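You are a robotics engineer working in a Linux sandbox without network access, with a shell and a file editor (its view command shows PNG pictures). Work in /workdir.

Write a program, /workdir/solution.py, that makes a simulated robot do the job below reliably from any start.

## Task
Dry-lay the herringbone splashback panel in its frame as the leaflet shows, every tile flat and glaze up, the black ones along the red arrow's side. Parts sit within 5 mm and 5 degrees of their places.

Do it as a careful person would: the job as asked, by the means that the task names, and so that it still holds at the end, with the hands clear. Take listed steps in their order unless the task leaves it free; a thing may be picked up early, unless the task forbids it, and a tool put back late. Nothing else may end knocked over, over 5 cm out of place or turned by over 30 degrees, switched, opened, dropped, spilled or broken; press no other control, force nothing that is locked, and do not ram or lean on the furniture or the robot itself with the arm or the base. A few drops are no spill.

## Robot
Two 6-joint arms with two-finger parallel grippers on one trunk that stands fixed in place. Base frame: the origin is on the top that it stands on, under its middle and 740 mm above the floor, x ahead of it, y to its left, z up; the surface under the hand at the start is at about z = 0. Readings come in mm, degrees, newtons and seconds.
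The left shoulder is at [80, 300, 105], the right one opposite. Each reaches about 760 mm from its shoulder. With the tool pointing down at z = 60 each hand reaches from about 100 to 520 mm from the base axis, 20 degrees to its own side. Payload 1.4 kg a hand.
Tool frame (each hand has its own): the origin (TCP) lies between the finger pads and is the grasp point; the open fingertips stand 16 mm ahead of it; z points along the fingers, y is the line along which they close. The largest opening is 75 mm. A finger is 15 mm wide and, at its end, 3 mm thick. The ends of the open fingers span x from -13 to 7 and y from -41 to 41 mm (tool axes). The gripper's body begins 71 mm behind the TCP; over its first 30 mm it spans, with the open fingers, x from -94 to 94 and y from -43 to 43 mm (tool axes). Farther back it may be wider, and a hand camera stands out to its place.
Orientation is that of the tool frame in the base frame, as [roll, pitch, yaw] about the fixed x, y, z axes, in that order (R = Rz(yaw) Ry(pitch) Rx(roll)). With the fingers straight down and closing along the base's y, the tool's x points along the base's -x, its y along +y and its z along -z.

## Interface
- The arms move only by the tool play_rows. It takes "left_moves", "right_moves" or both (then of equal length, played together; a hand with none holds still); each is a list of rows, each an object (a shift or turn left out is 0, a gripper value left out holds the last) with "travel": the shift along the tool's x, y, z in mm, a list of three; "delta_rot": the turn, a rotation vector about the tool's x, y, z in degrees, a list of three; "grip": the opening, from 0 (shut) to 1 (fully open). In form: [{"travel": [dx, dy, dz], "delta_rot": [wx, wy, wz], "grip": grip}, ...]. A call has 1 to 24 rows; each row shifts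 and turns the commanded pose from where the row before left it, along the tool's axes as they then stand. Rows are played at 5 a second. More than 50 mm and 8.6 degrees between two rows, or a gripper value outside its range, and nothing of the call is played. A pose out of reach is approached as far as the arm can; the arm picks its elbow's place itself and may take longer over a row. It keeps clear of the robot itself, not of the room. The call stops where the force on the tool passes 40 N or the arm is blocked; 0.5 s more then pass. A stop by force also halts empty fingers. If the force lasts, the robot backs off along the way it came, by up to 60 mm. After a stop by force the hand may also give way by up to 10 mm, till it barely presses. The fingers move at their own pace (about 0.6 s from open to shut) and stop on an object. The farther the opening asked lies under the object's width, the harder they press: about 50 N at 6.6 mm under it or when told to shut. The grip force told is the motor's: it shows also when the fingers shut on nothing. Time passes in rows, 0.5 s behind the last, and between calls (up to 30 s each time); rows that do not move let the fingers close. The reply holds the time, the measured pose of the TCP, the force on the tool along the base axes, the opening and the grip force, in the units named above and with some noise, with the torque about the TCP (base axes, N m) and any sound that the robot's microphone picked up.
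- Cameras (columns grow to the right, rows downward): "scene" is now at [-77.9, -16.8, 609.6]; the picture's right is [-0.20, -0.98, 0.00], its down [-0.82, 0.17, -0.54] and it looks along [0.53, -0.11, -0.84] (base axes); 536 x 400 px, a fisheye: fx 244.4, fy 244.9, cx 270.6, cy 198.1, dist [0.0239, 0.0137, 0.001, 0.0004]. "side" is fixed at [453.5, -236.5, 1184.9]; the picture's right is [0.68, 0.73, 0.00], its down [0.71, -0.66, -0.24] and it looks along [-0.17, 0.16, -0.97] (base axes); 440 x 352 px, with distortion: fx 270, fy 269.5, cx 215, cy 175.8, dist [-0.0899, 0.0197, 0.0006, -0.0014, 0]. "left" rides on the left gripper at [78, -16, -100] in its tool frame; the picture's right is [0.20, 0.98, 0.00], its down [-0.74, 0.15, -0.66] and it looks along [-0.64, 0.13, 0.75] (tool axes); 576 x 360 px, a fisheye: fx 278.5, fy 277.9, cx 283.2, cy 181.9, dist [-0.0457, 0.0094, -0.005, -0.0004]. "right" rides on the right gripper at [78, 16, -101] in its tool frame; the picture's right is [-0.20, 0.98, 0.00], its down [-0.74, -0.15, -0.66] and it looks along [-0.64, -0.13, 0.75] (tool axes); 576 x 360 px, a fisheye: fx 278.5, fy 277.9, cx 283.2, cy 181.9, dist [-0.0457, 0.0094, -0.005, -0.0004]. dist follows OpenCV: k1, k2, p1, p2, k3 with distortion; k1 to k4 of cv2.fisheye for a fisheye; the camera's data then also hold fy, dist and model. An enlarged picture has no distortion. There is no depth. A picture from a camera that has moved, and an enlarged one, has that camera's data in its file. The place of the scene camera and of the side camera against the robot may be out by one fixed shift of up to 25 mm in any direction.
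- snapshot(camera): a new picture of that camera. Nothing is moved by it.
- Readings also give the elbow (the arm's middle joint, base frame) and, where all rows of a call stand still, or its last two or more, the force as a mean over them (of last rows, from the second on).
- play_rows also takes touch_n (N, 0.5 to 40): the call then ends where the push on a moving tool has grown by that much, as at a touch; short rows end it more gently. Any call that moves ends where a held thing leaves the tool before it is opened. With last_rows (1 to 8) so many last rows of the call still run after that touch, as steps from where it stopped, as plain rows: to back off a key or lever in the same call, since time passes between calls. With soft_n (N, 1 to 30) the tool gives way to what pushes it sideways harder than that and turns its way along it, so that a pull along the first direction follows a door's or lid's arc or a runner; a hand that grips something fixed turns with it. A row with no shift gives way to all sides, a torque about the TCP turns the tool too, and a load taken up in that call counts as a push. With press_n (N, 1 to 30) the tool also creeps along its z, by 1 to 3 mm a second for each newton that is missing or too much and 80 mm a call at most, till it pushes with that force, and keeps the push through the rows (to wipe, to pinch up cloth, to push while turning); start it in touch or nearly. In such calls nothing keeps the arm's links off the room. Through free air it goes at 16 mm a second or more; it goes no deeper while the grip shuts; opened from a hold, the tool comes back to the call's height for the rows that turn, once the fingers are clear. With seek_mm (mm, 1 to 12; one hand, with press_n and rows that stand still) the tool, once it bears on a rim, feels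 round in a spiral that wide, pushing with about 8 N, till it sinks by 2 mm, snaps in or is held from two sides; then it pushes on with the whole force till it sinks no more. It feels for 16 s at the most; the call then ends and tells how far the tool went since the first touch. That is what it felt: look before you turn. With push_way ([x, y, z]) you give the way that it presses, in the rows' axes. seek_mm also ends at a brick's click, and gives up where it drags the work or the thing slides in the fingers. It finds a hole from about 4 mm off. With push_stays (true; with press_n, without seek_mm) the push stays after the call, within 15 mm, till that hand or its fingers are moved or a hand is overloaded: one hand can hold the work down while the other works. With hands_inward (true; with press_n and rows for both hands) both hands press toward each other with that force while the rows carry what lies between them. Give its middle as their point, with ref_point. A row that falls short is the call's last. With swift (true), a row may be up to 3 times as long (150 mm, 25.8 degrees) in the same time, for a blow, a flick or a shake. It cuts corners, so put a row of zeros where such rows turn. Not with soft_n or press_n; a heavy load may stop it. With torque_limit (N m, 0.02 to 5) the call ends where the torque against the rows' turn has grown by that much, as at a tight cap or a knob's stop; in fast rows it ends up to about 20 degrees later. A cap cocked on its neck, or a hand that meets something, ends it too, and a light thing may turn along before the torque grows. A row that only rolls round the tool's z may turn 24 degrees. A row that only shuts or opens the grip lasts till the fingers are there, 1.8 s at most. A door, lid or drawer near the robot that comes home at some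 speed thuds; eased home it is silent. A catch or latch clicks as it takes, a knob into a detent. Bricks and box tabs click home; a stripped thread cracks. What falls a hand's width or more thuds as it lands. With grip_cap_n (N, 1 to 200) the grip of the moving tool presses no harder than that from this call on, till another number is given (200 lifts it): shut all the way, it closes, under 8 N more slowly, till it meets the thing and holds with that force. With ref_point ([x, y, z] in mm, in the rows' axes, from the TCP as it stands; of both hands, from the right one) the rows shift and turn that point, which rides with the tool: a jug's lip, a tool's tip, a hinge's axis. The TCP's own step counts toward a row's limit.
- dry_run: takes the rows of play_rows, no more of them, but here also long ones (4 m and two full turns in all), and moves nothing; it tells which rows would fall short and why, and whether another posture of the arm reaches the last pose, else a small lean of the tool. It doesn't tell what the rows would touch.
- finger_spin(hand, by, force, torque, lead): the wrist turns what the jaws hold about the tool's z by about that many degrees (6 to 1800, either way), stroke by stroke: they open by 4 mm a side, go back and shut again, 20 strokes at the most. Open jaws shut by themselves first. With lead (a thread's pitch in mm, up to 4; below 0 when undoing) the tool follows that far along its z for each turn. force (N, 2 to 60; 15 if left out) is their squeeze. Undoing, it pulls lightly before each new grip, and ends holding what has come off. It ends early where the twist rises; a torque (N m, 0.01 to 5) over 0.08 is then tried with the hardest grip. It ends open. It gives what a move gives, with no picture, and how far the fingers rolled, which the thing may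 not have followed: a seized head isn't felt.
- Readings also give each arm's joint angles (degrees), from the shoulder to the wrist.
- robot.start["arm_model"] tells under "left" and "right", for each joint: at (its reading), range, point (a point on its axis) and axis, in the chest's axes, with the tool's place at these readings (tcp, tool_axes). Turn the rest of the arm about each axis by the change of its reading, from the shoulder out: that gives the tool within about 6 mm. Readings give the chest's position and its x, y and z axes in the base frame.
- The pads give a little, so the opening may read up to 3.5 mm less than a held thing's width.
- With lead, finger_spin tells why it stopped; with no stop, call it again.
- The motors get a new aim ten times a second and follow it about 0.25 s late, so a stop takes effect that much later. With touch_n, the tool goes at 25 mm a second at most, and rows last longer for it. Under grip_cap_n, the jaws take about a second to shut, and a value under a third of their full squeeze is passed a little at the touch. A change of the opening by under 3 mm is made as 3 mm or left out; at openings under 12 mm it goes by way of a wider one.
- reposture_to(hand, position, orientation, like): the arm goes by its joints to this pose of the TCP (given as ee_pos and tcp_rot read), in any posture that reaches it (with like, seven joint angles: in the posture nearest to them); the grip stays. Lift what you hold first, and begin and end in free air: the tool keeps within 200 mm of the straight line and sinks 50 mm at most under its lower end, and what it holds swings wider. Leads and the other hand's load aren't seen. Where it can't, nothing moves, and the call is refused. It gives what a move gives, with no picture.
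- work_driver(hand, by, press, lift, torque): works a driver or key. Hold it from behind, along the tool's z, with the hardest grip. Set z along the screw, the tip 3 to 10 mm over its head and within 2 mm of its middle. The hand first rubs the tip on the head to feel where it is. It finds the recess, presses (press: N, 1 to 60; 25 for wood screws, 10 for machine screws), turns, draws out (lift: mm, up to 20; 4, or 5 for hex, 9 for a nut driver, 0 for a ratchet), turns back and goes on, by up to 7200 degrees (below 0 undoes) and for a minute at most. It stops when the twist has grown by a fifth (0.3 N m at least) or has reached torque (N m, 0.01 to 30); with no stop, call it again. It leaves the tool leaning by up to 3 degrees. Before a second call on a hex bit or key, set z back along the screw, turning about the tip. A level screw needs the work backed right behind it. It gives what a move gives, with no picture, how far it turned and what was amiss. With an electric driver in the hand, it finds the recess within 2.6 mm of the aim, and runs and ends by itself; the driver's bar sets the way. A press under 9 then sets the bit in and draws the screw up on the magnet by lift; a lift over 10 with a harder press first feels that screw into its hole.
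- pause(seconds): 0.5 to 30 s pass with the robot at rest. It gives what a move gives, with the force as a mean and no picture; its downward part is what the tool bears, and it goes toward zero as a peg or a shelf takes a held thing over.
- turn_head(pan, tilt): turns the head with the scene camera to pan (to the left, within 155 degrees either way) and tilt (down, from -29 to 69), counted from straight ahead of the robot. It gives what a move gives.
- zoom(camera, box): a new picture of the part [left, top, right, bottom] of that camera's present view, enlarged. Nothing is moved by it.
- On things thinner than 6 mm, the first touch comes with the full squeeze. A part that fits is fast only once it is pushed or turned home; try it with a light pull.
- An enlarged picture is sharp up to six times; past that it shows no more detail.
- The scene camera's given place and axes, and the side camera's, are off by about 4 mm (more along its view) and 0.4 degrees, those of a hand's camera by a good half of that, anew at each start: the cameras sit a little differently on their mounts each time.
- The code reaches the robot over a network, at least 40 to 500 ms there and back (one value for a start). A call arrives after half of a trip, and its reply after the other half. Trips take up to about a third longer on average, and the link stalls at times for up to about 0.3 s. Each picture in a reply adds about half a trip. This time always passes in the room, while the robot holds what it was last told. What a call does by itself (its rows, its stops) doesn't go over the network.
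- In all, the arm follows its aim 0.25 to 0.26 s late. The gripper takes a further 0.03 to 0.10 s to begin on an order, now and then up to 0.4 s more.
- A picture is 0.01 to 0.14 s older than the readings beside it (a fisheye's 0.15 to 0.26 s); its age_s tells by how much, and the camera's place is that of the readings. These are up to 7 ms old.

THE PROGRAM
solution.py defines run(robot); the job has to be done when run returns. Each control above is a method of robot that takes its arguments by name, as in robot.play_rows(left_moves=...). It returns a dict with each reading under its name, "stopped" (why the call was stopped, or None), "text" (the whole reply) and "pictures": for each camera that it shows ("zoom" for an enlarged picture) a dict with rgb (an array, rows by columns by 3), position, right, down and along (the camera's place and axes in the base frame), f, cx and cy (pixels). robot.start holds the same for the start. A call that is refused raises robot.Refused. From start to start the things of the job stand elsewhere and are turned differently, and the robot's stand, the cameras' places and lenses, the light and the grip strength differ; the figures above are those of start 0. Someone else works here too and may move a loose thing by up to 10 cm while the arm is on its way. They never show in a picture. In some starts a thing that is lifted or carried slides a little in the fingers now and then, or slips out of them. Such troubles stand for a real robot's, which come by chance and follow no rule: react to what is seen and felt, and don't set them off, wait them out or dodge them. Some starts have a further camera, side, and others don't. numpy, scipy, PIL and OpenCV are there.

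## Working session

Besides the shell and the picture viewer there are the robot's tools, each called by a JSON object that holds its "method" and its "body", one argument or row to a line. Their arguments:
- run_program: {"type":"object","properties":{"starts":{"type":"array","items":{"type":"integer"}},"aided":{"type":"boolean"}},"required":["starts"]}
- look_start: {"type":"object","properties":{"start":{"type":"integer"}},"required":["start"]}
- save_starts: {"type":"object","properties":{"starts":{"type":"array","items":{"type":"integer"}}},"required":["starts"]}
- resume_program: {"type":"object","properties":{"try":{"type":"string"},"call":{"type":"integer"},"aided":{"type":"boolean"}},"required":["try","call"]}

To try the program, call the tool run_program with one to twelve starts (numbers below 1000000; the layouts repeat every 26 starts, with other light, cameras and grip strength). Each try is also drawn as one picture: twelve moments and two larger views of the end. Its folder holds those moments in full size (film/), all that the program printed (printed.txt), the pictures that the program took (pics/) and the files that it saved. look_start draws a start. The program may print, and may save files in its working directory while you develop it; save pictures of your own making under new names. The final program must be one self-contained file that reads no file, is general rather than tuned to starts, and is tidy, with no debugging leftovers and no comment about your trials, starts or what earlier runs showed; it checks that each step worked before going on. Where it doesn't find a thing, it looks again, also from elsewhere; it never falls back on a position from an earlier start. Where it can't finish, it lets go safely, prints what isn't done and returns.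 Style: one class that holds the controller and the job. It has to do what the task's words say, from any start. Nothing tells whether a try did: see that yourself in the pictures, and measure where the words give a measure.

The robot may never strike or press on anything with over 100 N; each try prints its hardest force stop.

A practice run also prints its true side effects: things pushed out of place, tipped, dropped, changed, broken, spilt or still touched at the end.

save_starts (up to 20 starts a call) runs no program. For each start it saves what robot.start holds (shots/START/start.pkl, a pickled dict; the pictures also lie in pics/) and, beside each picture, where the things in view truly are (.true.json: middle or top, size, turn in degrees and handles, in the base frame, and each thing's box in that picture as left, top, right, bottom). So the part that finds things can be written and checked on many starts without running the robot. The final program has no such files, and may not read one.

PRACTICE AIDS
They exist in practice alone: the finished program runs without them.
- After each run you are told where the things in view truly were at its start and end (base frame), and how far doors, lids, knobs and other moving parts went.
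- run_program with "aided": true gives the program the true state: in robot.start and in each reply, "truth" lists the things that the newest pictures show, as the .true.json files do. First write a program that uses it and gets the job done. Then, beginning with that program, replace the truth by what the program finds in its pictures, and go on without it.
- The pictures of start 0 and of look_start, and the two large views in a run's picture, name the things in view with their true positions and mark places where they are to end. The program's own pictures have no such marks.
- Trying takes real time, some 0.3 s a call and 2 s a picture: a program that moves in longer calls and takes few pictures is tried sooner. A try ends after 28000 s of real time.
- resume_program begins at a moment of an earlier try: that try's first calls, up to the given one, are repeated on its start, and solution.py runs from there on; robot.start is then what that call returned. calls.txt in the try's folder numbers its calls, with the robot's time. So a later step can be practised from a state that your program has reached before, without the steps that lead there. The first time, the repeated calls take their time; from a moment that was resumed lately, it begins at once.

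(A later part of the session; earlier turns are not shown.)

```bash
cd /workdir && grep -n "TROUBLE\|!!" runs/041_start63/log.txt | cut -c1-150 | head -12; n=$(grep -n "did not get down" runs/041_start63/log.txt | head -1 | cut -d: -f1); sed -n "$((n-36)),$((n+42))p" runs/041_start63/log.txt | cut -c1-215
```

```text
221:   !! 351 stopped in row 12 (left hand): the held thing left the tool; the commanded pose is now the measured one []
222:TROUBLE 351 green tile (column 4, row 2) the tile slipped out of the fingers
266:   !! 391 stopped in row 3 (left hand): the held thing left the tool; the commanded pose is now the measured one []
267:TROUBLE 391 green tile (column 3, row 3) the tile slipped out of the fingers
284:   !! 408 stopped in row 7 (left hand): the held thing left the tool; the commanded pose is now the measured one []
285:TROUBLE 408 green tile (column 3, row 3) the tile slipped out of the fingers
340:TROUBLE 464 green tile (column 2, row 4) the fingers did not get down beside the green tile
350:TROUBLE 483 green tile (column 2, row 4) the fingers did not get down beside the green tile
362:TROUBLE 514 green tile (column 2, row 4) the fingers did not get down beside the green tile
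372:TROUBLE 538 green tile (column 2, row 4) the fingers did not get down beside the green tile
382:TROUBLE 562 green tile (column 2, row 4) the fingers did not get down beside the green tile
392:TROUBLE 581 green tile (column 2, row 4) the fingers did not get down beside the green tile
  look 418 l tr=1 d[-0.0 0.0 0.3|-0.6 0.0 -0.1] sd[1.1 0.6 0.6] n=160/177
  sup fra1.00 blu1.00 whi0.00 whi0.00 blu1.00 bla0.50 gre0.76 gre1.00
  fallen_in 418 namespace green(392.3,549.1,35.8|50.2 t1.6)
  -> None
-> gre(349.8,566.1,-0.0|0.2) gre(233.2,543.8,-0.0|76.4)
search 418 green
-> frame (317.1,260.6,-0.0|0.1) 15 blu(320.4,-234.7,0.0|28.6) whi(486.3,-24.6,0.0|1.3) whi(301.2,-98.4,0.0|106.0) blu(494.8,686.7,0.0|-0.7) whi(84.1,-124.0,-0.0|48.4) gre(349.8,566.1,-0.0|0.2) gre(233.2,543.8,-0.0|7
pick 418 left green(233.2,543.8,-0.0|76.4) (233.2,543.8,-0.0|76.4) 0
  look 420 l tr=1 d[0.2 0.8 -0.9|-0.5 -0.7 -0.1] sd[0.8 0.6 0.7] n=130/151 foc=1.00 (233.8,544.5,0.0|76.3) moved[0.6 0.7 0.0|-0.0 -0.0 -0.2] est-true [-3.2 10.5  0. ] 0.3
  settle 421+1 ok=1 miss[0.6 0.2 0.7|0.1 -0.1 0.0] lead[-0.7 -0.4 -1.2]
  settle 422+1 ok=1 miss[-0.3 -0.5 -1.3|-0.0 -0.1 0.0] lead[-1.  -1.  -2.5]
  look 424 l tr=1 d[-0.1 0.1 0.1|0.2 -0.1 0.1] sd[1.2 0.4 0.5] n=109/122 foc=1.00 (233.7,544.4,0.0|76.2) moved[-0.1 -0.1 -0.0|-0.0 0.0 -0.0] est-true [-3.3 10.4  0. ] 0.2
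  settle 424+1 ok=1 miss[0.3 -0.4 0.4|-0.3 -0.0 -0.1] lead[-0.7 -1.3 -2. ]
  opening 0.0 -> 50.8 
  look 428 l tr=1 d[0.4 0.7 -0.3|-0.0 0.1 0.0] sd[0.8 0.4 0.8] n=94/110 foc=1.00 (233.5,543.7,10.2|76.1 t0.6) moved[0.5 0.8 -0.2|0.0 0.1 -0.1] est-true [-3.5  9.8  0.2] 0.1
lay 430 left green tile (column 3, row 3) (332.8,260.6,9.4|-89.9)
  look 433 l tr=1 d[-0.5 0.1 0.7|0.2 -0.3 0.2] sd[0.5 0.4 0.2] n=402/424 foc=0.61 (327.9,258.4,40.3|-89.2 t0.4) moved[-0.2 2.0 0.7|-0.2 -0.3 0.4] est-true [-3.1 13.4 -0.7] -0.2
  settle 434+0 ok=1 miss[-0.3 0.1 -1.2|0.1 0.1 -0.2] lead[-0.3  0.1  0.8]
  settle 434+1 ok=1 miss[-0.4 0.3 -0.7|0.1 0.2 -0.1] lead[-0.7  0.4  0. ]
  settle 435+2 ok=1 miss[0.3 -0.1 0.5|-0.1 -0.3 -0.0] lead[2.  0.7 2.3]
  look 438 l tr=1 d[-0.3 -0.9 0.2|0.0 -0.0 -0.3] sd[0.4 0.4 0.2] n=356/377 foc=0.84 (332.4,260.1,17.0|-90.1) moved[-0.3 -0.9 0.2|0.0 -0.0 -0.3] est-true [-2.6 13.1 -0. ] -0.1
  settle 438+0 ok=1 miss[0.6 0.8 0.3|-0.1 -0.2 0.3] lead[2.  0.7 2.3]
  settle 438+1 ok=1 miss[-0.3 -0.1 -0.4|0.1 -0.1 0.1] lead[1.7 0.7 1.9]
  opening 60.0 -> 60.8 
  inspect 441 left green(333.4,261.0,9.4|-89.9)
    look 442 l tr=1 d[0.1 0.1 -0.1|0.0 0.0 0.1] sd[0.4 0.4 0.2] n=478/483 foc=1.00 (332.9,258.2,8.2|-89.4 t0.8) moved[-0.5 -2.8 -1.2|0.0 -0.8 0.5] est-true [-2.2 10.2 -0.8] 0.6 off[0.7 -2.4 -1.2|0.0 -0.8 0.4]
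  -> 9
=== 442 t=534 green tile (column 2, row 4)
search 442 green
-> frame (317.1,260.6,-0.0|0.1) 15 blu(320.4,-234.7,0.0|28.6) whi(486.3,-24.6,0.0|1.3) whi(301.2,-98.4,0.0|106.0) blu(494.8,686.7,0.0|-0.7) whi(84.1,-124.0,-0.0|48.4) gre(350.8,566.1,-0.0|-0.1)
pick 442 left green(350.8,566.1,-0.0|-0.1) (350.8,566.1,-0.0|-0.1) 10
  look 444 l tr=1 d[0.2 0.1 0.2|-0.6 -0.3 0.0] sd[1.6 1.2 0.8] n=103/129 foc=0.64 (350.1,567.1,0.0|0.3) moved[-0.7 1.0 0.0|-0.0 -0.0 0.4] est-true [-3.9 10.1  0. ] 0.3
  settle 445+6 ok=0 miss[-1.0 -3.6 -3.5|-0.1 -0.2 0.1] lead[-8.1 -8.  -8.1]
  settle 451+6 ok=0 miss[-1.4 -3.3 -14.7|-0.0 0.2 0.1] lead[-5.5 -4.3 -4.8]
  look 458 l tr=1 d[0.1 0.1 0.1|-0.1 -0.0 0.0] sd[1.6 1.1 0.6] n=70/94 foc=0.66 (349.9,567.1,-0.0|0.5) moved[-0.1 0.0 -0.0|-0.0 -0.0 0.2] est-true [-4.1 10.1 -0. ] 0.5
  settle 458+6 ok=0 miss[-0.6 -3.5 -15.1|0.0 0.3 -0.0] lead[-5.9 -6.  -6. ]
TROUBLE 464 green tile (column 2, row 4) the fingers did not get down beside the green tile
=== 464 t=558 green tile (column 2, row 4)
search 466 green
-> frame (317.1,260.6,-0.0|0.1) 15 blu(320.4,-234.7,0.0|28.6) whi(486.3,-24.6,0.0|1.3) whi(301.2,-98.4,0.0|106.0) blu(494.8,686.7,0.0|-0.7) whi(84.1,-124.0,-0.0|48.4) gre(349.9,567.1,-0.0|0.5)
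pick 466 left green(349.9,567.1,-0.0|0.5) (349.9,567.1,-0.0|0.5) -10
  look 468 l tr=1 d[0.7 1.2 -0.3|-0.0 -0.5 0.2] sd[1.2 1.2 0.7] n=112/134 foc=0.69 (349.7,567.5,0.0|0.6) moved[-0.2 0.4 0.0|0.0 0.0 0.0] est-true [-4.3 10.5  0. ] 0.6
  settle 469+1 ok=1 miss[-0.9 -0.8 -1.7|-0.0 -0.0 0.1] lead[-2.3 -1.6 -5.9]
  settle 470+6 ok=0 miss[-0.1 -0.9 -11.9|-0.0 -0.1 0.1] lead[-1.3 -5.  -5.1]
  look 477 l tr=1 d[0.5 0.2 -0.7|-0.2 0.2 -0.0] sd[1.4 1.2 0.6] n=75/94 foc=0.73 (350.0,567.1,0.0|0.4) moved[0.3 -0.4 0.0|-0.0 -0.0 -0.2] est-true [-4.  10.1  0. ] 0.4
  settle 477+6 ok=0 miss[-0.9 -0.4 -12.0|-0.1 0.3 -0.1] lead[-1.4 -5.5 -5.7]
TROUBLE 483 green tile (column 2, row 4) the fingers did not get down beside the green tile
=== 483 t=601 green tile (column 2, row 4)
search 485 green
-> frame (317.1,260.6,-0.0|0.1) 15 blu(320.4,-234.7,0.0|28.6) whi(486.3,-24.6,0.0|1.3) whi(301.2,-98.4,0.0|106.0) blu(494.8,686.7,0.0|-0.7) whi(84.1,-124.0,-0.0|48.4) gre(350.0,567.1,0.0|0.4)
pick 485 left green(350.0,567.1,0.0|0.4) (350.0,567.1,0.0|0.4) 20
  look 487 l tr=1 d[-0.1 -0.4 0.4|-0.5 0.2 -0.3] sd[1.5 1.1 0.6] n=101/127 foc=0.63 (349.8,567.5,0.0|0.5) moved[-0.2 0.4 -0.0|-0.0 -0.0 0.1] est-true [-4.2 10.5  0. ] 0.5
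  settle 488+6 ok=0 miss[-2.2 -2.7 -3.7|0.0 -0.0 0.1] lead[-7.5 -8.4 -8.2]
  settle 494+6 ok=0 miss[-1.4 -2.0 -14.7|0.1 -0.0 0.1] lead[-5.3 -4.6 -4.9]
  look 501 l tr=1 d[0.0 0.5 0.7|0.1 -0.1 0.1] sd[1.5 1.1 0.5] n=70/93 foc=0.67 (349.9,567.3,-0.0|0.4) moved[0.1 -0.2 -0.0|-0.0 0.0 -0.1] est-true [-4.1 10.3 -0. ] 0.4
  settle 501+6 ok=0 miss[-3.7 -7.2 -15.3|0.1 -0.1 0.1] lead[-6.  -5.9 -6.2]
  look 508 l tr=1 d[-0.1 -0.2 0.0|0.1 -0.0 0.0] sd[1.5 1.1 0.5] n=57/78 foc=0.66 (349.7,567.2,-0.0|0.6) moved[-0.2 -0.0 -0.0|-0.0 0.0 0.2] est-true [-4.3 10.2 -0. ] 0.6
  settle 508+6 ok=0 miss[-1.5 -6.1 -14.8|0.1 0.1 -0.0] lead[-5.9 -5.9 -6. ]
TROUBLE 514 green tile (column 2, row 4) the fingers did not get down beside the green tile
=== 514 t=654 green tile (column 2, row 4)
search 516 green
-> frame (317.1,260.6,-0.0|0.1) 15 blu(320.4,-234.7,0.0|28.6) whi(486.3,-24.6,0.0|1.3) whi(301.2,-98.4,0.0|106.0) blu(494.8,686.7,0.0|-0.7) whi(84.1,-124.0,-0.0|48.4) gre(349.7,567.2,-0.0|0.6)
pick 516 left green(349.7,567.2,-0.0|0.6) (349.7,567.2,-0.0|0.6) 0
  look 518 l tr=1 d[0.3 0.0 -0.5|-0.3 -0.2 0.2] sd[1.4 1.2 0.7] n=106/128 foc=0.70 (350.4,567.0,0.0|0.5) moved[0.6 -0.3 0.0|-0.0 -0.0 -0.1] est-true [-3.6 10.   0. ] 0.5
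  settle 519+6 ok=0 miss[-0.6 -0.7 -4.0|-0.2 0.1 0.2] lead[-5.  -6.6 -7.7]
  settle 525+6 ok=0 miss[-0.1 0.3 -16.0|-0.1 0.0 0.3] lead[-0.6 -1.3 -4.8]
  look 532 l tr=1 d[-0.1 -0.2 -0.2|-0.1 0.0 0.0] sd[1.3 1.1 0.6] n=77/99 foc=0.70 (350.4,566.9,0.0|0.5) moved[0.1 -0.1 0.0|-0.0 -0.0 0.0] est-true [-3.6  9.9  0. ] 0.5
  settle 532+6 ok=0 miss[-0.4 -0.3 -15.5|0.0 -0.1 0.2] lead[-0.9 -4.7 -6.1]
TROUBLE 538 green tile (column 2, row 4) the fingers did not get down beside the green tile
=== 538 t=695 green tile (column 2, row 4)
search 540 green
-> frame (317.1,260.6,-0.0|0.1) 15 blu(320.4,-234.7,0.0|28.6) whi(486.3,-24.6,0.0|1.3) whi(301.2,-98.4,0.0|106.0) blu(494.8,686.7,0.0|-0.7) whi(84.1,-124.0,-0.0|48.4) gre(350.4,566.9,0.0|0.5)
pick 540 left green(350.4,566.9,0.0|0.5) (350.4,566.9,0.0|0.5) 10
  look 542 l tr=1 d[-0.1 -0.2 0.1|-0.2 -0.1 -0.2] sd[1.3 1.1 0.6] n=102/123 foc=0.70 (349.9,567.2,0.0|0.5) moved[-0.5 0.4 -0.0|-0.0 -0.0 0.0] est-true [-4.1 10.2  0. ] 0.5
  settle 543+6 ok=0 miss[-2.4 -0.3 -4.0|-0.3 0.1 0.1] lead[-8.3 -6.5 -8. ]
  settle 549+6 ok=0 miss[0.2 -0.0 -15.1|-0.1 0.1 -0.0] lead[-3.6 -3.7 -5. ]
  look 556 l tr=1 d[0.1 -0.1 0.4|-0.1 -0.1 0.1] sd[1.3 1.1 0.5] n=79/100 foc=0.70 (349.7,567.0,0.0|0.5) moved[-0.3 -0.2 -0.0|-0.0 0.0 0.0] est-true [-4.3 10.   0. ] 0.5
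  settle 556+6 ok=0 miss[0.2 -1.8 -15.9|0.2 -0.1 -0.2] lead[-4.4 -6.  -6. ]
TROUBLE 562 green tile (column 2, row 4) the fingers did not get down beside the green tile
```

```bash
cd /workdir && wc -l src/*.py && cat src/f_job.py
```

```text
   220 src/a_head.py
   276 src/b_motion.py
   350 src/c_vision.py
   388 src/d_map.py
   206 src/e_plan.py
   418 src/f_job.py
  1858 total

    # ---------------------------------------------------------------- handling a tile

    def approach(self, arm, tile, tool_in_tile, opening):
        """Brings the hand above a tile and makes sure that the tile is where the map has it; shut fingers may hide it."""
        mapped, count = tile.pose, len(self.tiles)
        self.take_turn(arm)
        self.travel(arm, self.raised(arm, tile.pose @ tool_in_tile, HOVER), opening)
        result = self.look(arm, tile, explore=150 if tile.slot is None else 0)
        there = result.focus > 0.5 or result.focus_support > 0.7 if opening else result.focus_support > 0.35 or result.focus_hidden
        if not among(tile, self.tiles) or not there and self.misplacement(tile, mapped) < 5:
            self.forget(tile)
            if len(self.tiles) < count:
                arm.lost = tile
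        if not among(tile, self.tiles) or self.misplacement(tile, mapped) > 20:
            raise RuntimeError(f'the {tile.kind} tile is not where it was')
        if self.misplacement(tile, mapped) > 5:
            self.move_to(arm, self.raised(arm, tile.pose @ tool_in_tile, 22))
            self.look(arm, tile)

    def pick(self, arm, tile, pose, lean):
        """Grips a tile, seen as lying at this one of its alike poses, and lifts it."""
        width = TILE[tile.kind][1]
        tile.pose, grip = pose, self.grip(tile.kind, lean)
        self.approach(arm, tile, grip, width + 12)
        rooms = self.finger_room(tile, tile.pose)
        if not min(rooms) or not self.within_reach(arm, tile.pose @ grip, -2, width + 12):
            raise RuntimeError(f'the {tile.kind} tile cannot be gripped as planned')
        left, right = ((room - 5) / 2 for room in rooms)
        grip = shift(0, (left - right) / 2) @ grip
        above = shift(0, 0, GRIP_DEPTH[tile.kind] + 7)
        self.move_to(arm, shift(0, 0, 3) @ above @ tile.pose @ grip, 12, width + left + right)
        if min(rooms) < 12:
            self.look(arm, tile)
        self.settle(arm, above @ tile.pose @ grip, np.clip(min(left, right) - 1, 0.8, 2.5), 3)
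        self.settle(arm, shift(0, 0, 0.6) @ tile.pose @ grip, 2.5, 1.6, lead=5)
        for _ in range(3):
            seen = self.look(arm, tile).focus > 0.5
            before = arm.reading
            arrived = self.settle(arm, tile.pose @ grip, 2.5, 1.1, lead=6)
            if size_of(change_between(before, arm.reading)) < 3.5:
                break
        if not seen and self.reluctance(tile.pose, None) < 150:
            arm.doubt = arm.doubt + ARM_DOUBT / 4
            raise RuntimeError(f'the {tile.kind} tile is not seen between the fingers')
        if not arrived and change_between(self.true_pose(arm), tile.pose @ grip)[2] < -1.8:
            if tile.spread is PERCHED:
                self.lose(arm, tile)
            raise RuntimeError(f'the fingers did not get down beside the {tile.kind} tile')
        self.set_opening(arm, 0)
        if abs(arm.width - width + 0.5) > 4:
            self.set_opening(arm, width + left + right)
            self.lose(arm, tile)
            raise RuntimeError(f'the fingers did not close on the {tile.kind} tile')
        cv2.fillConvexPoly(self.bench.bare.view(np.uint8), np.int32(self.cells(self.footprint(tile, margin=10))[::-1]).T, 1)
        arm.held, arm.hold, tile.spread = tile, inverse(self.true_pose(arm)) @ tile.pose, HELD
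        arm.hold[1, 3] = 0
        arm.grasp = arm.hold
        self.move_by(arm, [0, 0, 16, 0, 0, 0], 6)
        self.look(arm, tile)
        self.rise(arm)

    def release(self, arm, by):
        """Opens the fingers by so much, and lifts the hand clear."""
        self.relax(arm)
        self.set_opening(arm, TILE[self.let_go(arm).kind][1] + by)
        self.move_by(arm, [0, 0, 26, 0, 0, 0], 6.5)

    def put_down(self, arm, spot):
        """Sets the held tile on the bare bench."""
        tile = arm.held
        self.travel(arm, self.raised(arm, spot @ inverse(arm.hold), HOVER))
        self.look(arm, tile, explore=150)
        if any(gap(self.footprint(tile, spot), outline) < 6 for outline, _ in self.obstacles(tile)):
            raise RuntimeError('the spot for the tile is taken')
        self.move_to(arm, shift(0, 0, 8) @ spot @ inverse(arm.hold), 10)
        self.settle(arm, shift(0, 0, -1) @ spot @ inverse(arm.hold), 4, 1.5, lead=6, tries=3)
        self.release(arm, 14)
        tile.pose, tile.spread = flat(*tile.pose[:2, 3], yaw_of(tile.pose)), LOOSE
        if self.look(arm, tile).focus < 0.4:
            self.lose(arm, tile)
        self.rise(arm)

    def drag(self, arm, tile, tool_in_tile, way, pressing):
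        """Sets the shut fingers on a tile or behind it, and draws them along a way (in the tile's axes) as far as they go."""
        self.approach(arm, tile, tool_in_tile, 0)
        start, length = tile.pose @ tool_in_tile, np.linalg.norm(way)
        direction = tile.pose[:3, :3] @ way / length * [1, 1, 0]
        # The farther out, the softer the arm, and the farther its command has to lead.
        lead = 4 + math.dist(start[:2, 3], arm.base[:2]) ** 2 / 11000
        above = shift(0, 0, 4 if pressing else TILE[tile.kind][2] + 3)
        self.move_to(arm, shift(0, 0, 5) @ above @ start, 12)
        self.settle(arm, above @ start, 2, 2, lead)
        if pressing:
            self.move_by(arm, [0, 0, change_between(self.true_pose(arm), start)[2] - lead, 0, 0, 0], 4)
        else:
            self.settle(arm, start, 3, 2, lead / 2, 3)
        first, first_command, sent = self.true_pose(arm), arm.command, 0.0
        while sent < length + 2 * lead + 8:
            gone = change_between(first, self.true_pose(arm))[:3]
            if gone @ direction > length + 9 * (not pressing):
                break
            astray = (gone - direction * (gone @ direction)) * [1, 1, not pressing] * ramp(length, 8, 14)
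            step = max(2.0 + length / 20, min(15.0, length + 4 - sent))
            sent += step
            if not self.move_by(arm, np.r_[direction * step - np.clip(0.5 * astray, -4, 4), 0, 0, 0], 4):
                break
        gone = change_between(first, self.true_pose(arm))[:3]
        self.move_by(arm, np.r_[-0.85 * (change_between(first_command, arm.command)[:3] - gone)[:2], 0, 0, 0, 0], 6)
        self.move_by(arm, [0, 0, 32 + change_between(arm.command, arm.reading)[2], 0, 0, 0], 9)
        tile.pose = self.pushed(tile, transform(tool_in_tile, TIP_AHEAD * UP), way * np.clip(gone @ direction / length, 0, 2))

    # ---------------------------------------------------------------- laying a tile in the frame

    def plan_entry(self, tile, aim, clear=4.5):
        """How a tile gets to its aim: it comes down a little aside, clear of its neighbours, and then slides up to them.

        Gives the aim, centred if it lies between two tiles; the shift aside; the least room there; whether that is over a batten.
        """
        def room(outlines, axis):
            own = self.footprint(tile, aim)
            low, high = -99.0, 99.0
            for outline in outlines:
                if min(own[:, 1 - axis].max() - outline[:, 1 - axis].min(), outline[:, 1 - axis].max() - own[:, 1 - axis].min()) > 7:
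                    if outline[:, axis].mean() > own[:, axis].mean():
                        high = min(high, outline[:, axis].min() - own[:, axis].max())
                    else:
                        low = max(low, outline[:, axis].max() - own[:, axis].min())
            return low, high

        to_frame = inverse(self.frame.pose)
        tiles = [transform(to_frame, self.footprint(other)) for other in self.tiles if other.slot is not None and other is not tile]
        battens = [transform(to_frame, outline) for outline in self.battens()]
        aside, least, over_batten = np.zeros(2), 4.5, np.zeros(2, bool)
        for axis in (0, 1):
            low, high = room(tiles + battens, axis)
            if high - low < 9:
                low, high = room(tiles, axis)
                over_batten[axis] = high - low >= 9
            if high - low < 9:
                aim = shift(*np.eye(2)[axis] * (low + high) / 2) @ aim
                least = min(least, (high - low) / 2)
            else:
                aside[axis] = np.clip(0, low + min(clear, (high - low) / 2), high - min(clear, (high - low) / 2))
        return Record(aim=aim, aside=aside, least=least, over_batten=over_batten)

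    def guide(self, arm, goal, sideways, up, lead=8.0):
        """Brings the held tile to a pose in the frame's axes by eye."""
        for _ in range(3):
            self.settle(arm, self.frame.pose @ goal @ inverse(arm.hold), sideways, up, lead)
            before = self.true_pose(arm) @ arm.hold
            self.look(arm, arm.held)
            if size_of(change_between(before, arm.held.pose)) < 1.5 * sideways:
                break
        self.settle(arm, self.frame.pose @ goal @ inverse(arm.hold), sideways, up, lead, tries=4)

    def lay(self, arm, slot, pose):
        """Lays the held tile in its place, which is this one of the place's alike poses."""
        tile, aim = arm.held, inverse(self.frame.pose) @ pose

        def tool_for(goal, height):
            return self.frame.pose @ shift(0, 0, height) @ goal @ inverse(arm.hold)

        self.travel(arm, self.raised(arm, tool_for(shift(*self.plan_entry(tile, aim).aside) @ aim, 0), HOVER - BOARD))
        for attempt in range(4):
            if not self.look(arm, tile).trusted:
                raise RuntimeError('the frame is not where it was')
            if not self.within_reach(arm, tool_for(aim, 6), -2, arm.width):
                raise RuntimeError('the tile has turned in the fingers')
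            entry = self.plan_entry(tile, aim, 4.5 + 2 * attempt)
            start, inward = shift(*entry.aside) @ entry.aim, -np.sign(entry.aside) * (np.abs(entry.aside) > 1)
            # From over a batten the tile pushes its row home; carried that high, it has to stay clear of the other battens.
            pushing = entry.over_batten.any()
            goal = shift(*inward * np.where(entry.over_batten, 1.3 + attempt, 0.3 - 1.3 * pushing - 0.8 * attempt)) @ entry.aim
            release = self.release_height(tile, tile.kind, self.frame.pose @ entry.aim, inverse(arm.hold))
            slide = max(release + 1.2, BATTEN_TOP - BOARD + 2.2 if pushing else 2.5 - 0.5 * attempt)
            self.move_to(arm, tool_for(start, TILE['black'][2] + 5), 10)
            if entry.least < 4:
                self.guide(arm, shift(0, 0, 16) @ start, 1.0, 2)
                self.settle(arm, tool_for(start, 13.5), 0.8, 1.3)
            elif attempt:
                self.guide(arm, shift(0, 0, 19) @ start, 1.5, 2)
            else:
                self.settle(arm, tool_for(start, 19), 2, 2.5)
            self.settle(arm, tool_for(start, slide), 2.2, 1.3, lead=6, tries=4)
            self.guide(arm, shift(0, 0, slide) @ goal, 1.3, 1.6, lead=11 if pushing else 7)
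            self.settle(arm, tool_for(goal, release - 0.5), 1.8, 1.2, lead=(11 if pushing else 6) + attempt, tries=4)
            tile.pose = self.true_pose(arm) @ arm.hold
            miss = change_between(inverse(self.frame.pose) @ tile.pose, entry.aim)[:2]
            down = self.sticks_up(tile) - release < 3.3 + attempt / 2 * (tile.kind != 'black')
            if down and (np.where(inward, miss * inward, np.abs(miss)) < 2 + pushing + attempt).all():
                break
            self.relax(arm)
            self.move_by(arm, [0, 0, 24, 0, 0, 0], 6)
        else:
            arm.lost = self.stray(slot.kind, pose)
            raise RuntimeError(f'the {tile.kind} tile does not go into its place')
        self.release(arm, 9)
        tile.pose = flat(*tile.pose[:2, 3], yaw_of(tile.pose), BOARD)
        tile.slot, slot.tile, slot.nudges = slot, tile, 0
        self.inspect(arm, tile)

    def inspect(self, arm, tile):
        """Looks at a tile that was let go, from two places if need be, and notes how it lies."""
        expected, in_row = tile.pose, tile.kind == 'black' and tile.slot is not None
        tile.spread = LEVEL if tile.kind == 'black' else ASKEW
        result = self.look(arm, tile)
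        if in_row or result.focus < 0.6 or self.sticks_up(tile) > (0.8 if tile.kind == 'blue' else 2):
            if in_row:
                tile.pose = expected
            elif result.focus < 0.4 and tile.slot is not None:
                tile.pose = self.frame.pose @ tile.slot.aim
            elif result.focus > 0.4 and tile.spread is ASKEW:
                tile.spread = 2 * result.focus_doubt
            self.rise(arm)
            self.travel(arm, self.second_viewpoint(arm, tile, in_row))
            again = self.look(arm, tile)
            if max(result.focus, again.focus) < 0.4 and not (in_row and again.focus_hidden):
                self.lose(arm, tile)
            if in_row:
                tile.pose = self.drawn_back(tile.pose, expected, 0.5)
        # A tile that does not lie flat rests on another tile or, less high, on a batten.
        highest = max(transform(inverse(self.frame.pose), self.footprint(tile)), key=lambda corner: corner[2])
        if self.sticks_up(tile) < (3.2 if (np.abs(highest[:2]) > OPENING - 4).any() else 6):
            eye, top = (self.true_pose(arm) @ arm.lens)[:3, 3], transform(tile.pose, 12 * UP)
            middle = eye + (top - eye) * (self.floor_under(tile) + 12 - eye[2]) / (top[2] - eye[2])
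            tile.pose, tile.spread = flat(*middle[:2], yaw_of(tile.pose), middle[2] - 12), LOOSE if tile.slot is None else LAID
        else:
            tile.spread = PERCHED
        self.rise(arm)

    def second_viewpoint(self, arm, tile, from_inside):
        """Another pose to see a tile from, if asked with the camera over the frame's inside rather than over the black row."""
        here = self.true_pose(arm)
        tools = [tool for tool in self.viewpoints(arm, tile.pose[:3, 3], HOVER + 24) if math.dist(tool[:2, 3], here[:2, 3]) > 40]
        inside = [tool for tool in tools if from_inside and (tile.pose - tool @ arm.lens)[:3, 3] @ self.frame.pose[:3, 0] > 50]
        return (inside + tools + [here])[0]

    def floor_under(self, tile):
        return BOARD * (np.abs(transform(inverse(self.frame.pose), tile.pose[:3, 3])[:2]) < OPENING).all()

    def sticks_up(self, tile):
        """How far the highest corner of a tile is off the bench or the frame's board."""
        return self.footprint(tile)[:, 2].max() - self.floor_under(tile)

    def nudge(self, tile, goal):
        """Draws a laid tile to this pose with the shut fingers."""
        way = (inverse(tile.pose) @ goal)[:3, 3] * [1, 1, 0]
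        plan = self.plan_touch(tile, TILE[tile.kind][2] * UP, way)
        if plan is None:
            raise RuntimeError(f'the {tile.kind} tile cannot be reached')
        self.drag(plan[1], tile, plan[2], way, True)
        tile.pose = flat(*tile.pose[:2, 3], yaw_of(tile.pose), BOARD)
        self.inspect(plan[1], tile)

    def correct(self, slot):
        """Draws a tile that lies off its place there, and one that rests on an edge toward its low side."""
        tile = slot.tile
        goal = self.frame.pose @ slot.place
        slot.nudges += 1
        if (self.misplacement(tile, goal) > 16 or slot.nudges > (2 if tile.spread is PERCHED else 4)) and self.ways_to_take(tile):
            slot.tile, tile.slot, tile.spread = None, None, PERCHED if tile.spread is PERCHED else LOOSE
            return
        if tilt_of(tile.pose) > 1:
            downhill = tile.pose[:2, 2] / np.linalg.norm(tile.pose[:2, 2])
            goal = shift(*downhill * max(1.0, 1 + 2 * slot.nudges - change_between(tile.pose, goal)[:2] @ downhill)) @ goal
        self.nudge(tile, make_pose(tile.pose[:3, :3], [*goal[:2, 3], tile.pose[2, 3]]))

    # ---------------------------------------------------------------- the job

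    def make_room(self, slot):
        """Draws a neighbour aside if a place between two laid tiles has become too narrow; tells whether it did."""
        wanted = Record(kind=slot.kind, pose=self.frame.pose @ slot.aim)
        near = [tile for tile in self.tiles if tile.slot is not None and gap(self.footprint(tile), self.footprint(wanted)) < 3
                and abs((inverse(wanted.pose) @ tile.pose)[0, 3]) < 40]
        if not near or self.plan_entry(wanted, slot.aim).least > 0.7 or slot.widened >= 2:
            return False
        slot.widened += 1
        tile = min(near, key=lambda tile: gap(self.footprint(tile), self.footprint(wanted)) - (tile.slot.place[1, 3] < slot.place[1, 3]))
        away = self.frame.pose[:2, 1] * np.sign(tile.slot.place[1, 3] - slot.place[1, 3])
        self.nudge(tile, shift(*2.5 * away) @ tile.pose)
        return True

    def find_lost(self, arm):
        """Looks for a tile round the place where it was lost."""
        tile, arm.lost = arm.lost, None
        known = self.loose_tiles(tile.kind)
        for station in self.viewpoints(arm, tile.pose[:3, 3], 110)[:5]:
            result = self.look_from(arm, station)
            new = [found for found in self.loose_tiles(tile.kind) if not among(found, known)]
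            if any(math.dist(found.pose[:2, 3], tile.pose[:2, 3]) < 150 for found in new):
                return
            if not result.doubtful and (pose := self.fallen_in(result.view, tile)) is not None:
                tile.pose = pose
                self.tiles.append(tile)
                self.inspect(arm, tile)
                return

    def recover(self):
        """Lifts both hands, sets down what they still hold, and looks for what they have lost."""
        for arm in self.arms:
            self.rise(arm)
            if arm.held is not None:
                tile = arm.held
                spots = [pose for spot in self.free_spots(tile) for pose in self.alike_poses(tile.kind, spot)
                         if math.dist(spot[:2, 3], arm.base[:2]) < 620]
                spots.sort(key=lambda spot: size_of(change_between(tile.pose, spot)) + 4 * self.reluctance(spot, None))
                spot = next((spot for spot in spots if self.strain(arm, spot @ inverse(arm.hold), 0, FULL_OPENING) < 20),
                            self.resting(tile, self.true_pose(arm) @ arm.hold))
                self.setbacks.append((spot, arm.name))
                self.put_down(arm, spot)
                self.setbacks.pop()
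            if arm.lost is not None:
                self.find_lost(arm)

    def is_done(self, slot):
        """Whether the place's tile lies flat and well within the tolerance."""
        if slot.tile is None or slot.tile.spread is not LAID:
            return False
        pose = inverse(self.frame.pose) @ slot.tile.pose
        return math.dist(pose[:2, 3], (slot.place + slot.aim)[:2, 3] / 2) < 3.5 and abs(wrapped(yaw_of(pose), 90)) < 3.5

    def work_on(self, slot):
        """Does the next thing that this place needs."""
        self.recover()
        for _ in PARK_SWINGS:
            if slot.tile is None and not self.loose_tiles(slot.kind):
                self.survey()
        if slot.tile is None:
            self.search(slot.kind)
        for tile in self.loose_tiles(slot.kind):
            if slot.tile is None and slot.nudges < 3 and self.misplacement(tile, self.frame.pose @ slot.place) < 8:
                tile.slot, slot.tile, tile.spread = slot, tile, LAID if tile.spread is LOOSE else tile.spread
                return
        if slot.tile is not None:
            self.correct(slot)
        elif not self.make_room(slot):
            self.fetch(slot)

    def fetch(self, slot):
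        """Lays a tile in this place, or brings one a step nearer to that."""
        plan = self.plan(slot)
        if plan is None:
            for tile in self.loose_tiles(slot.kind):
                self.forget(tile)
            raise RuntimeError(f'no {slot.kind} tile is within reach')
        # A step counts as a setback until it has worked; a drag that has worked leaves its setback behind.
        arm = self.arms[plan.key[0]]
        self.setbacks.append((plan.tile.pose, plan.key))
        if plan.action == 'drag':
            self.drag(arm, plan.tile, plan.tool, plan.way, plan.pressing)
            self.lose(arm, plan.tile)
            return
        self.pick(arm, plan.tile, plan.start, plan.key[1])
        self.setbacks[-1] = plan.goal, plan.key
        if plan.action == 'relay':
            self.put_down(arm, plan.goal)
        else:
            self.lay(arm, slot, plan.goal)
        self.setbacks.pop()

    @staticmethod
    def attempt(label, step):
        try:
            step()
        except Exception as trouble:
            print(f'{label}: {trouble}')
            return False
        return True

    def lay_panel(self):
        """Works through the places in the leaflet's order; tells whether each got its tile."""
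        for slot in self.slots:
            while not self.is_done(slot) and slot.steps < STEPS_PER_PLACE:
                slot.steps += 1
                self.attempt(slot.name, lambda: self.work_on(slot))
            if slot.tile is None:
                return False
        return True

    def check_panel(self):
        """Looks the whole panel over with the hands, and more closely at each tile whose outline is not clearly where it should be."""
        unchecked = [slot.tile for slot in self.slots]
        while unchecked:
            tile = unchecked.pop()
            arm, station = self.stations(tile.pose[:3, 3], 90)[0]
            clear = self.look_from(arm, station).clear
            unchecked = [other for other in unchecked if not among(other, clear)]
            if not among(tile, clear):
                self.inspect(arm, tile)

    def stand_back(self):
        self.recover()
        for arm in self.arms:
            self.park(arm)

    def set_down_here(self, arm):
        """Lowers what the hand holds onto whatever lies under it, and lets go."""
        self.settle(arm, self.resting(arm.held, self.true_pose(arm) @ arm.hold) @ inverse(arm.hold), 5, 2, lead=6)
        self.release(arm, 14)

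    def run(self):
        """Lays the panel, checks it, mends what the check shows, and leaves the hands empty and clear."""
        for _ in range(3):
            if not self.lay_panel() or self.attempt('last look', self.check_panel) and all(map(self.is_done, self.slots)):
                break
        for _ in range(3):
            if self.attempt('standing back', self.stand_back):
                break
            for arm in self.arms:
                if arm.held is not None:
                    self.attempt('letting go', lambda: self.set_down_here(arm))
        undone = [slot.name for slot in self.slots if not self.is_done(slot)]
        print('Not done: ' + ', '.join(undone) if undone else 'The panel is laid.')


def run(robot):
    Tiler(robot).run()
```

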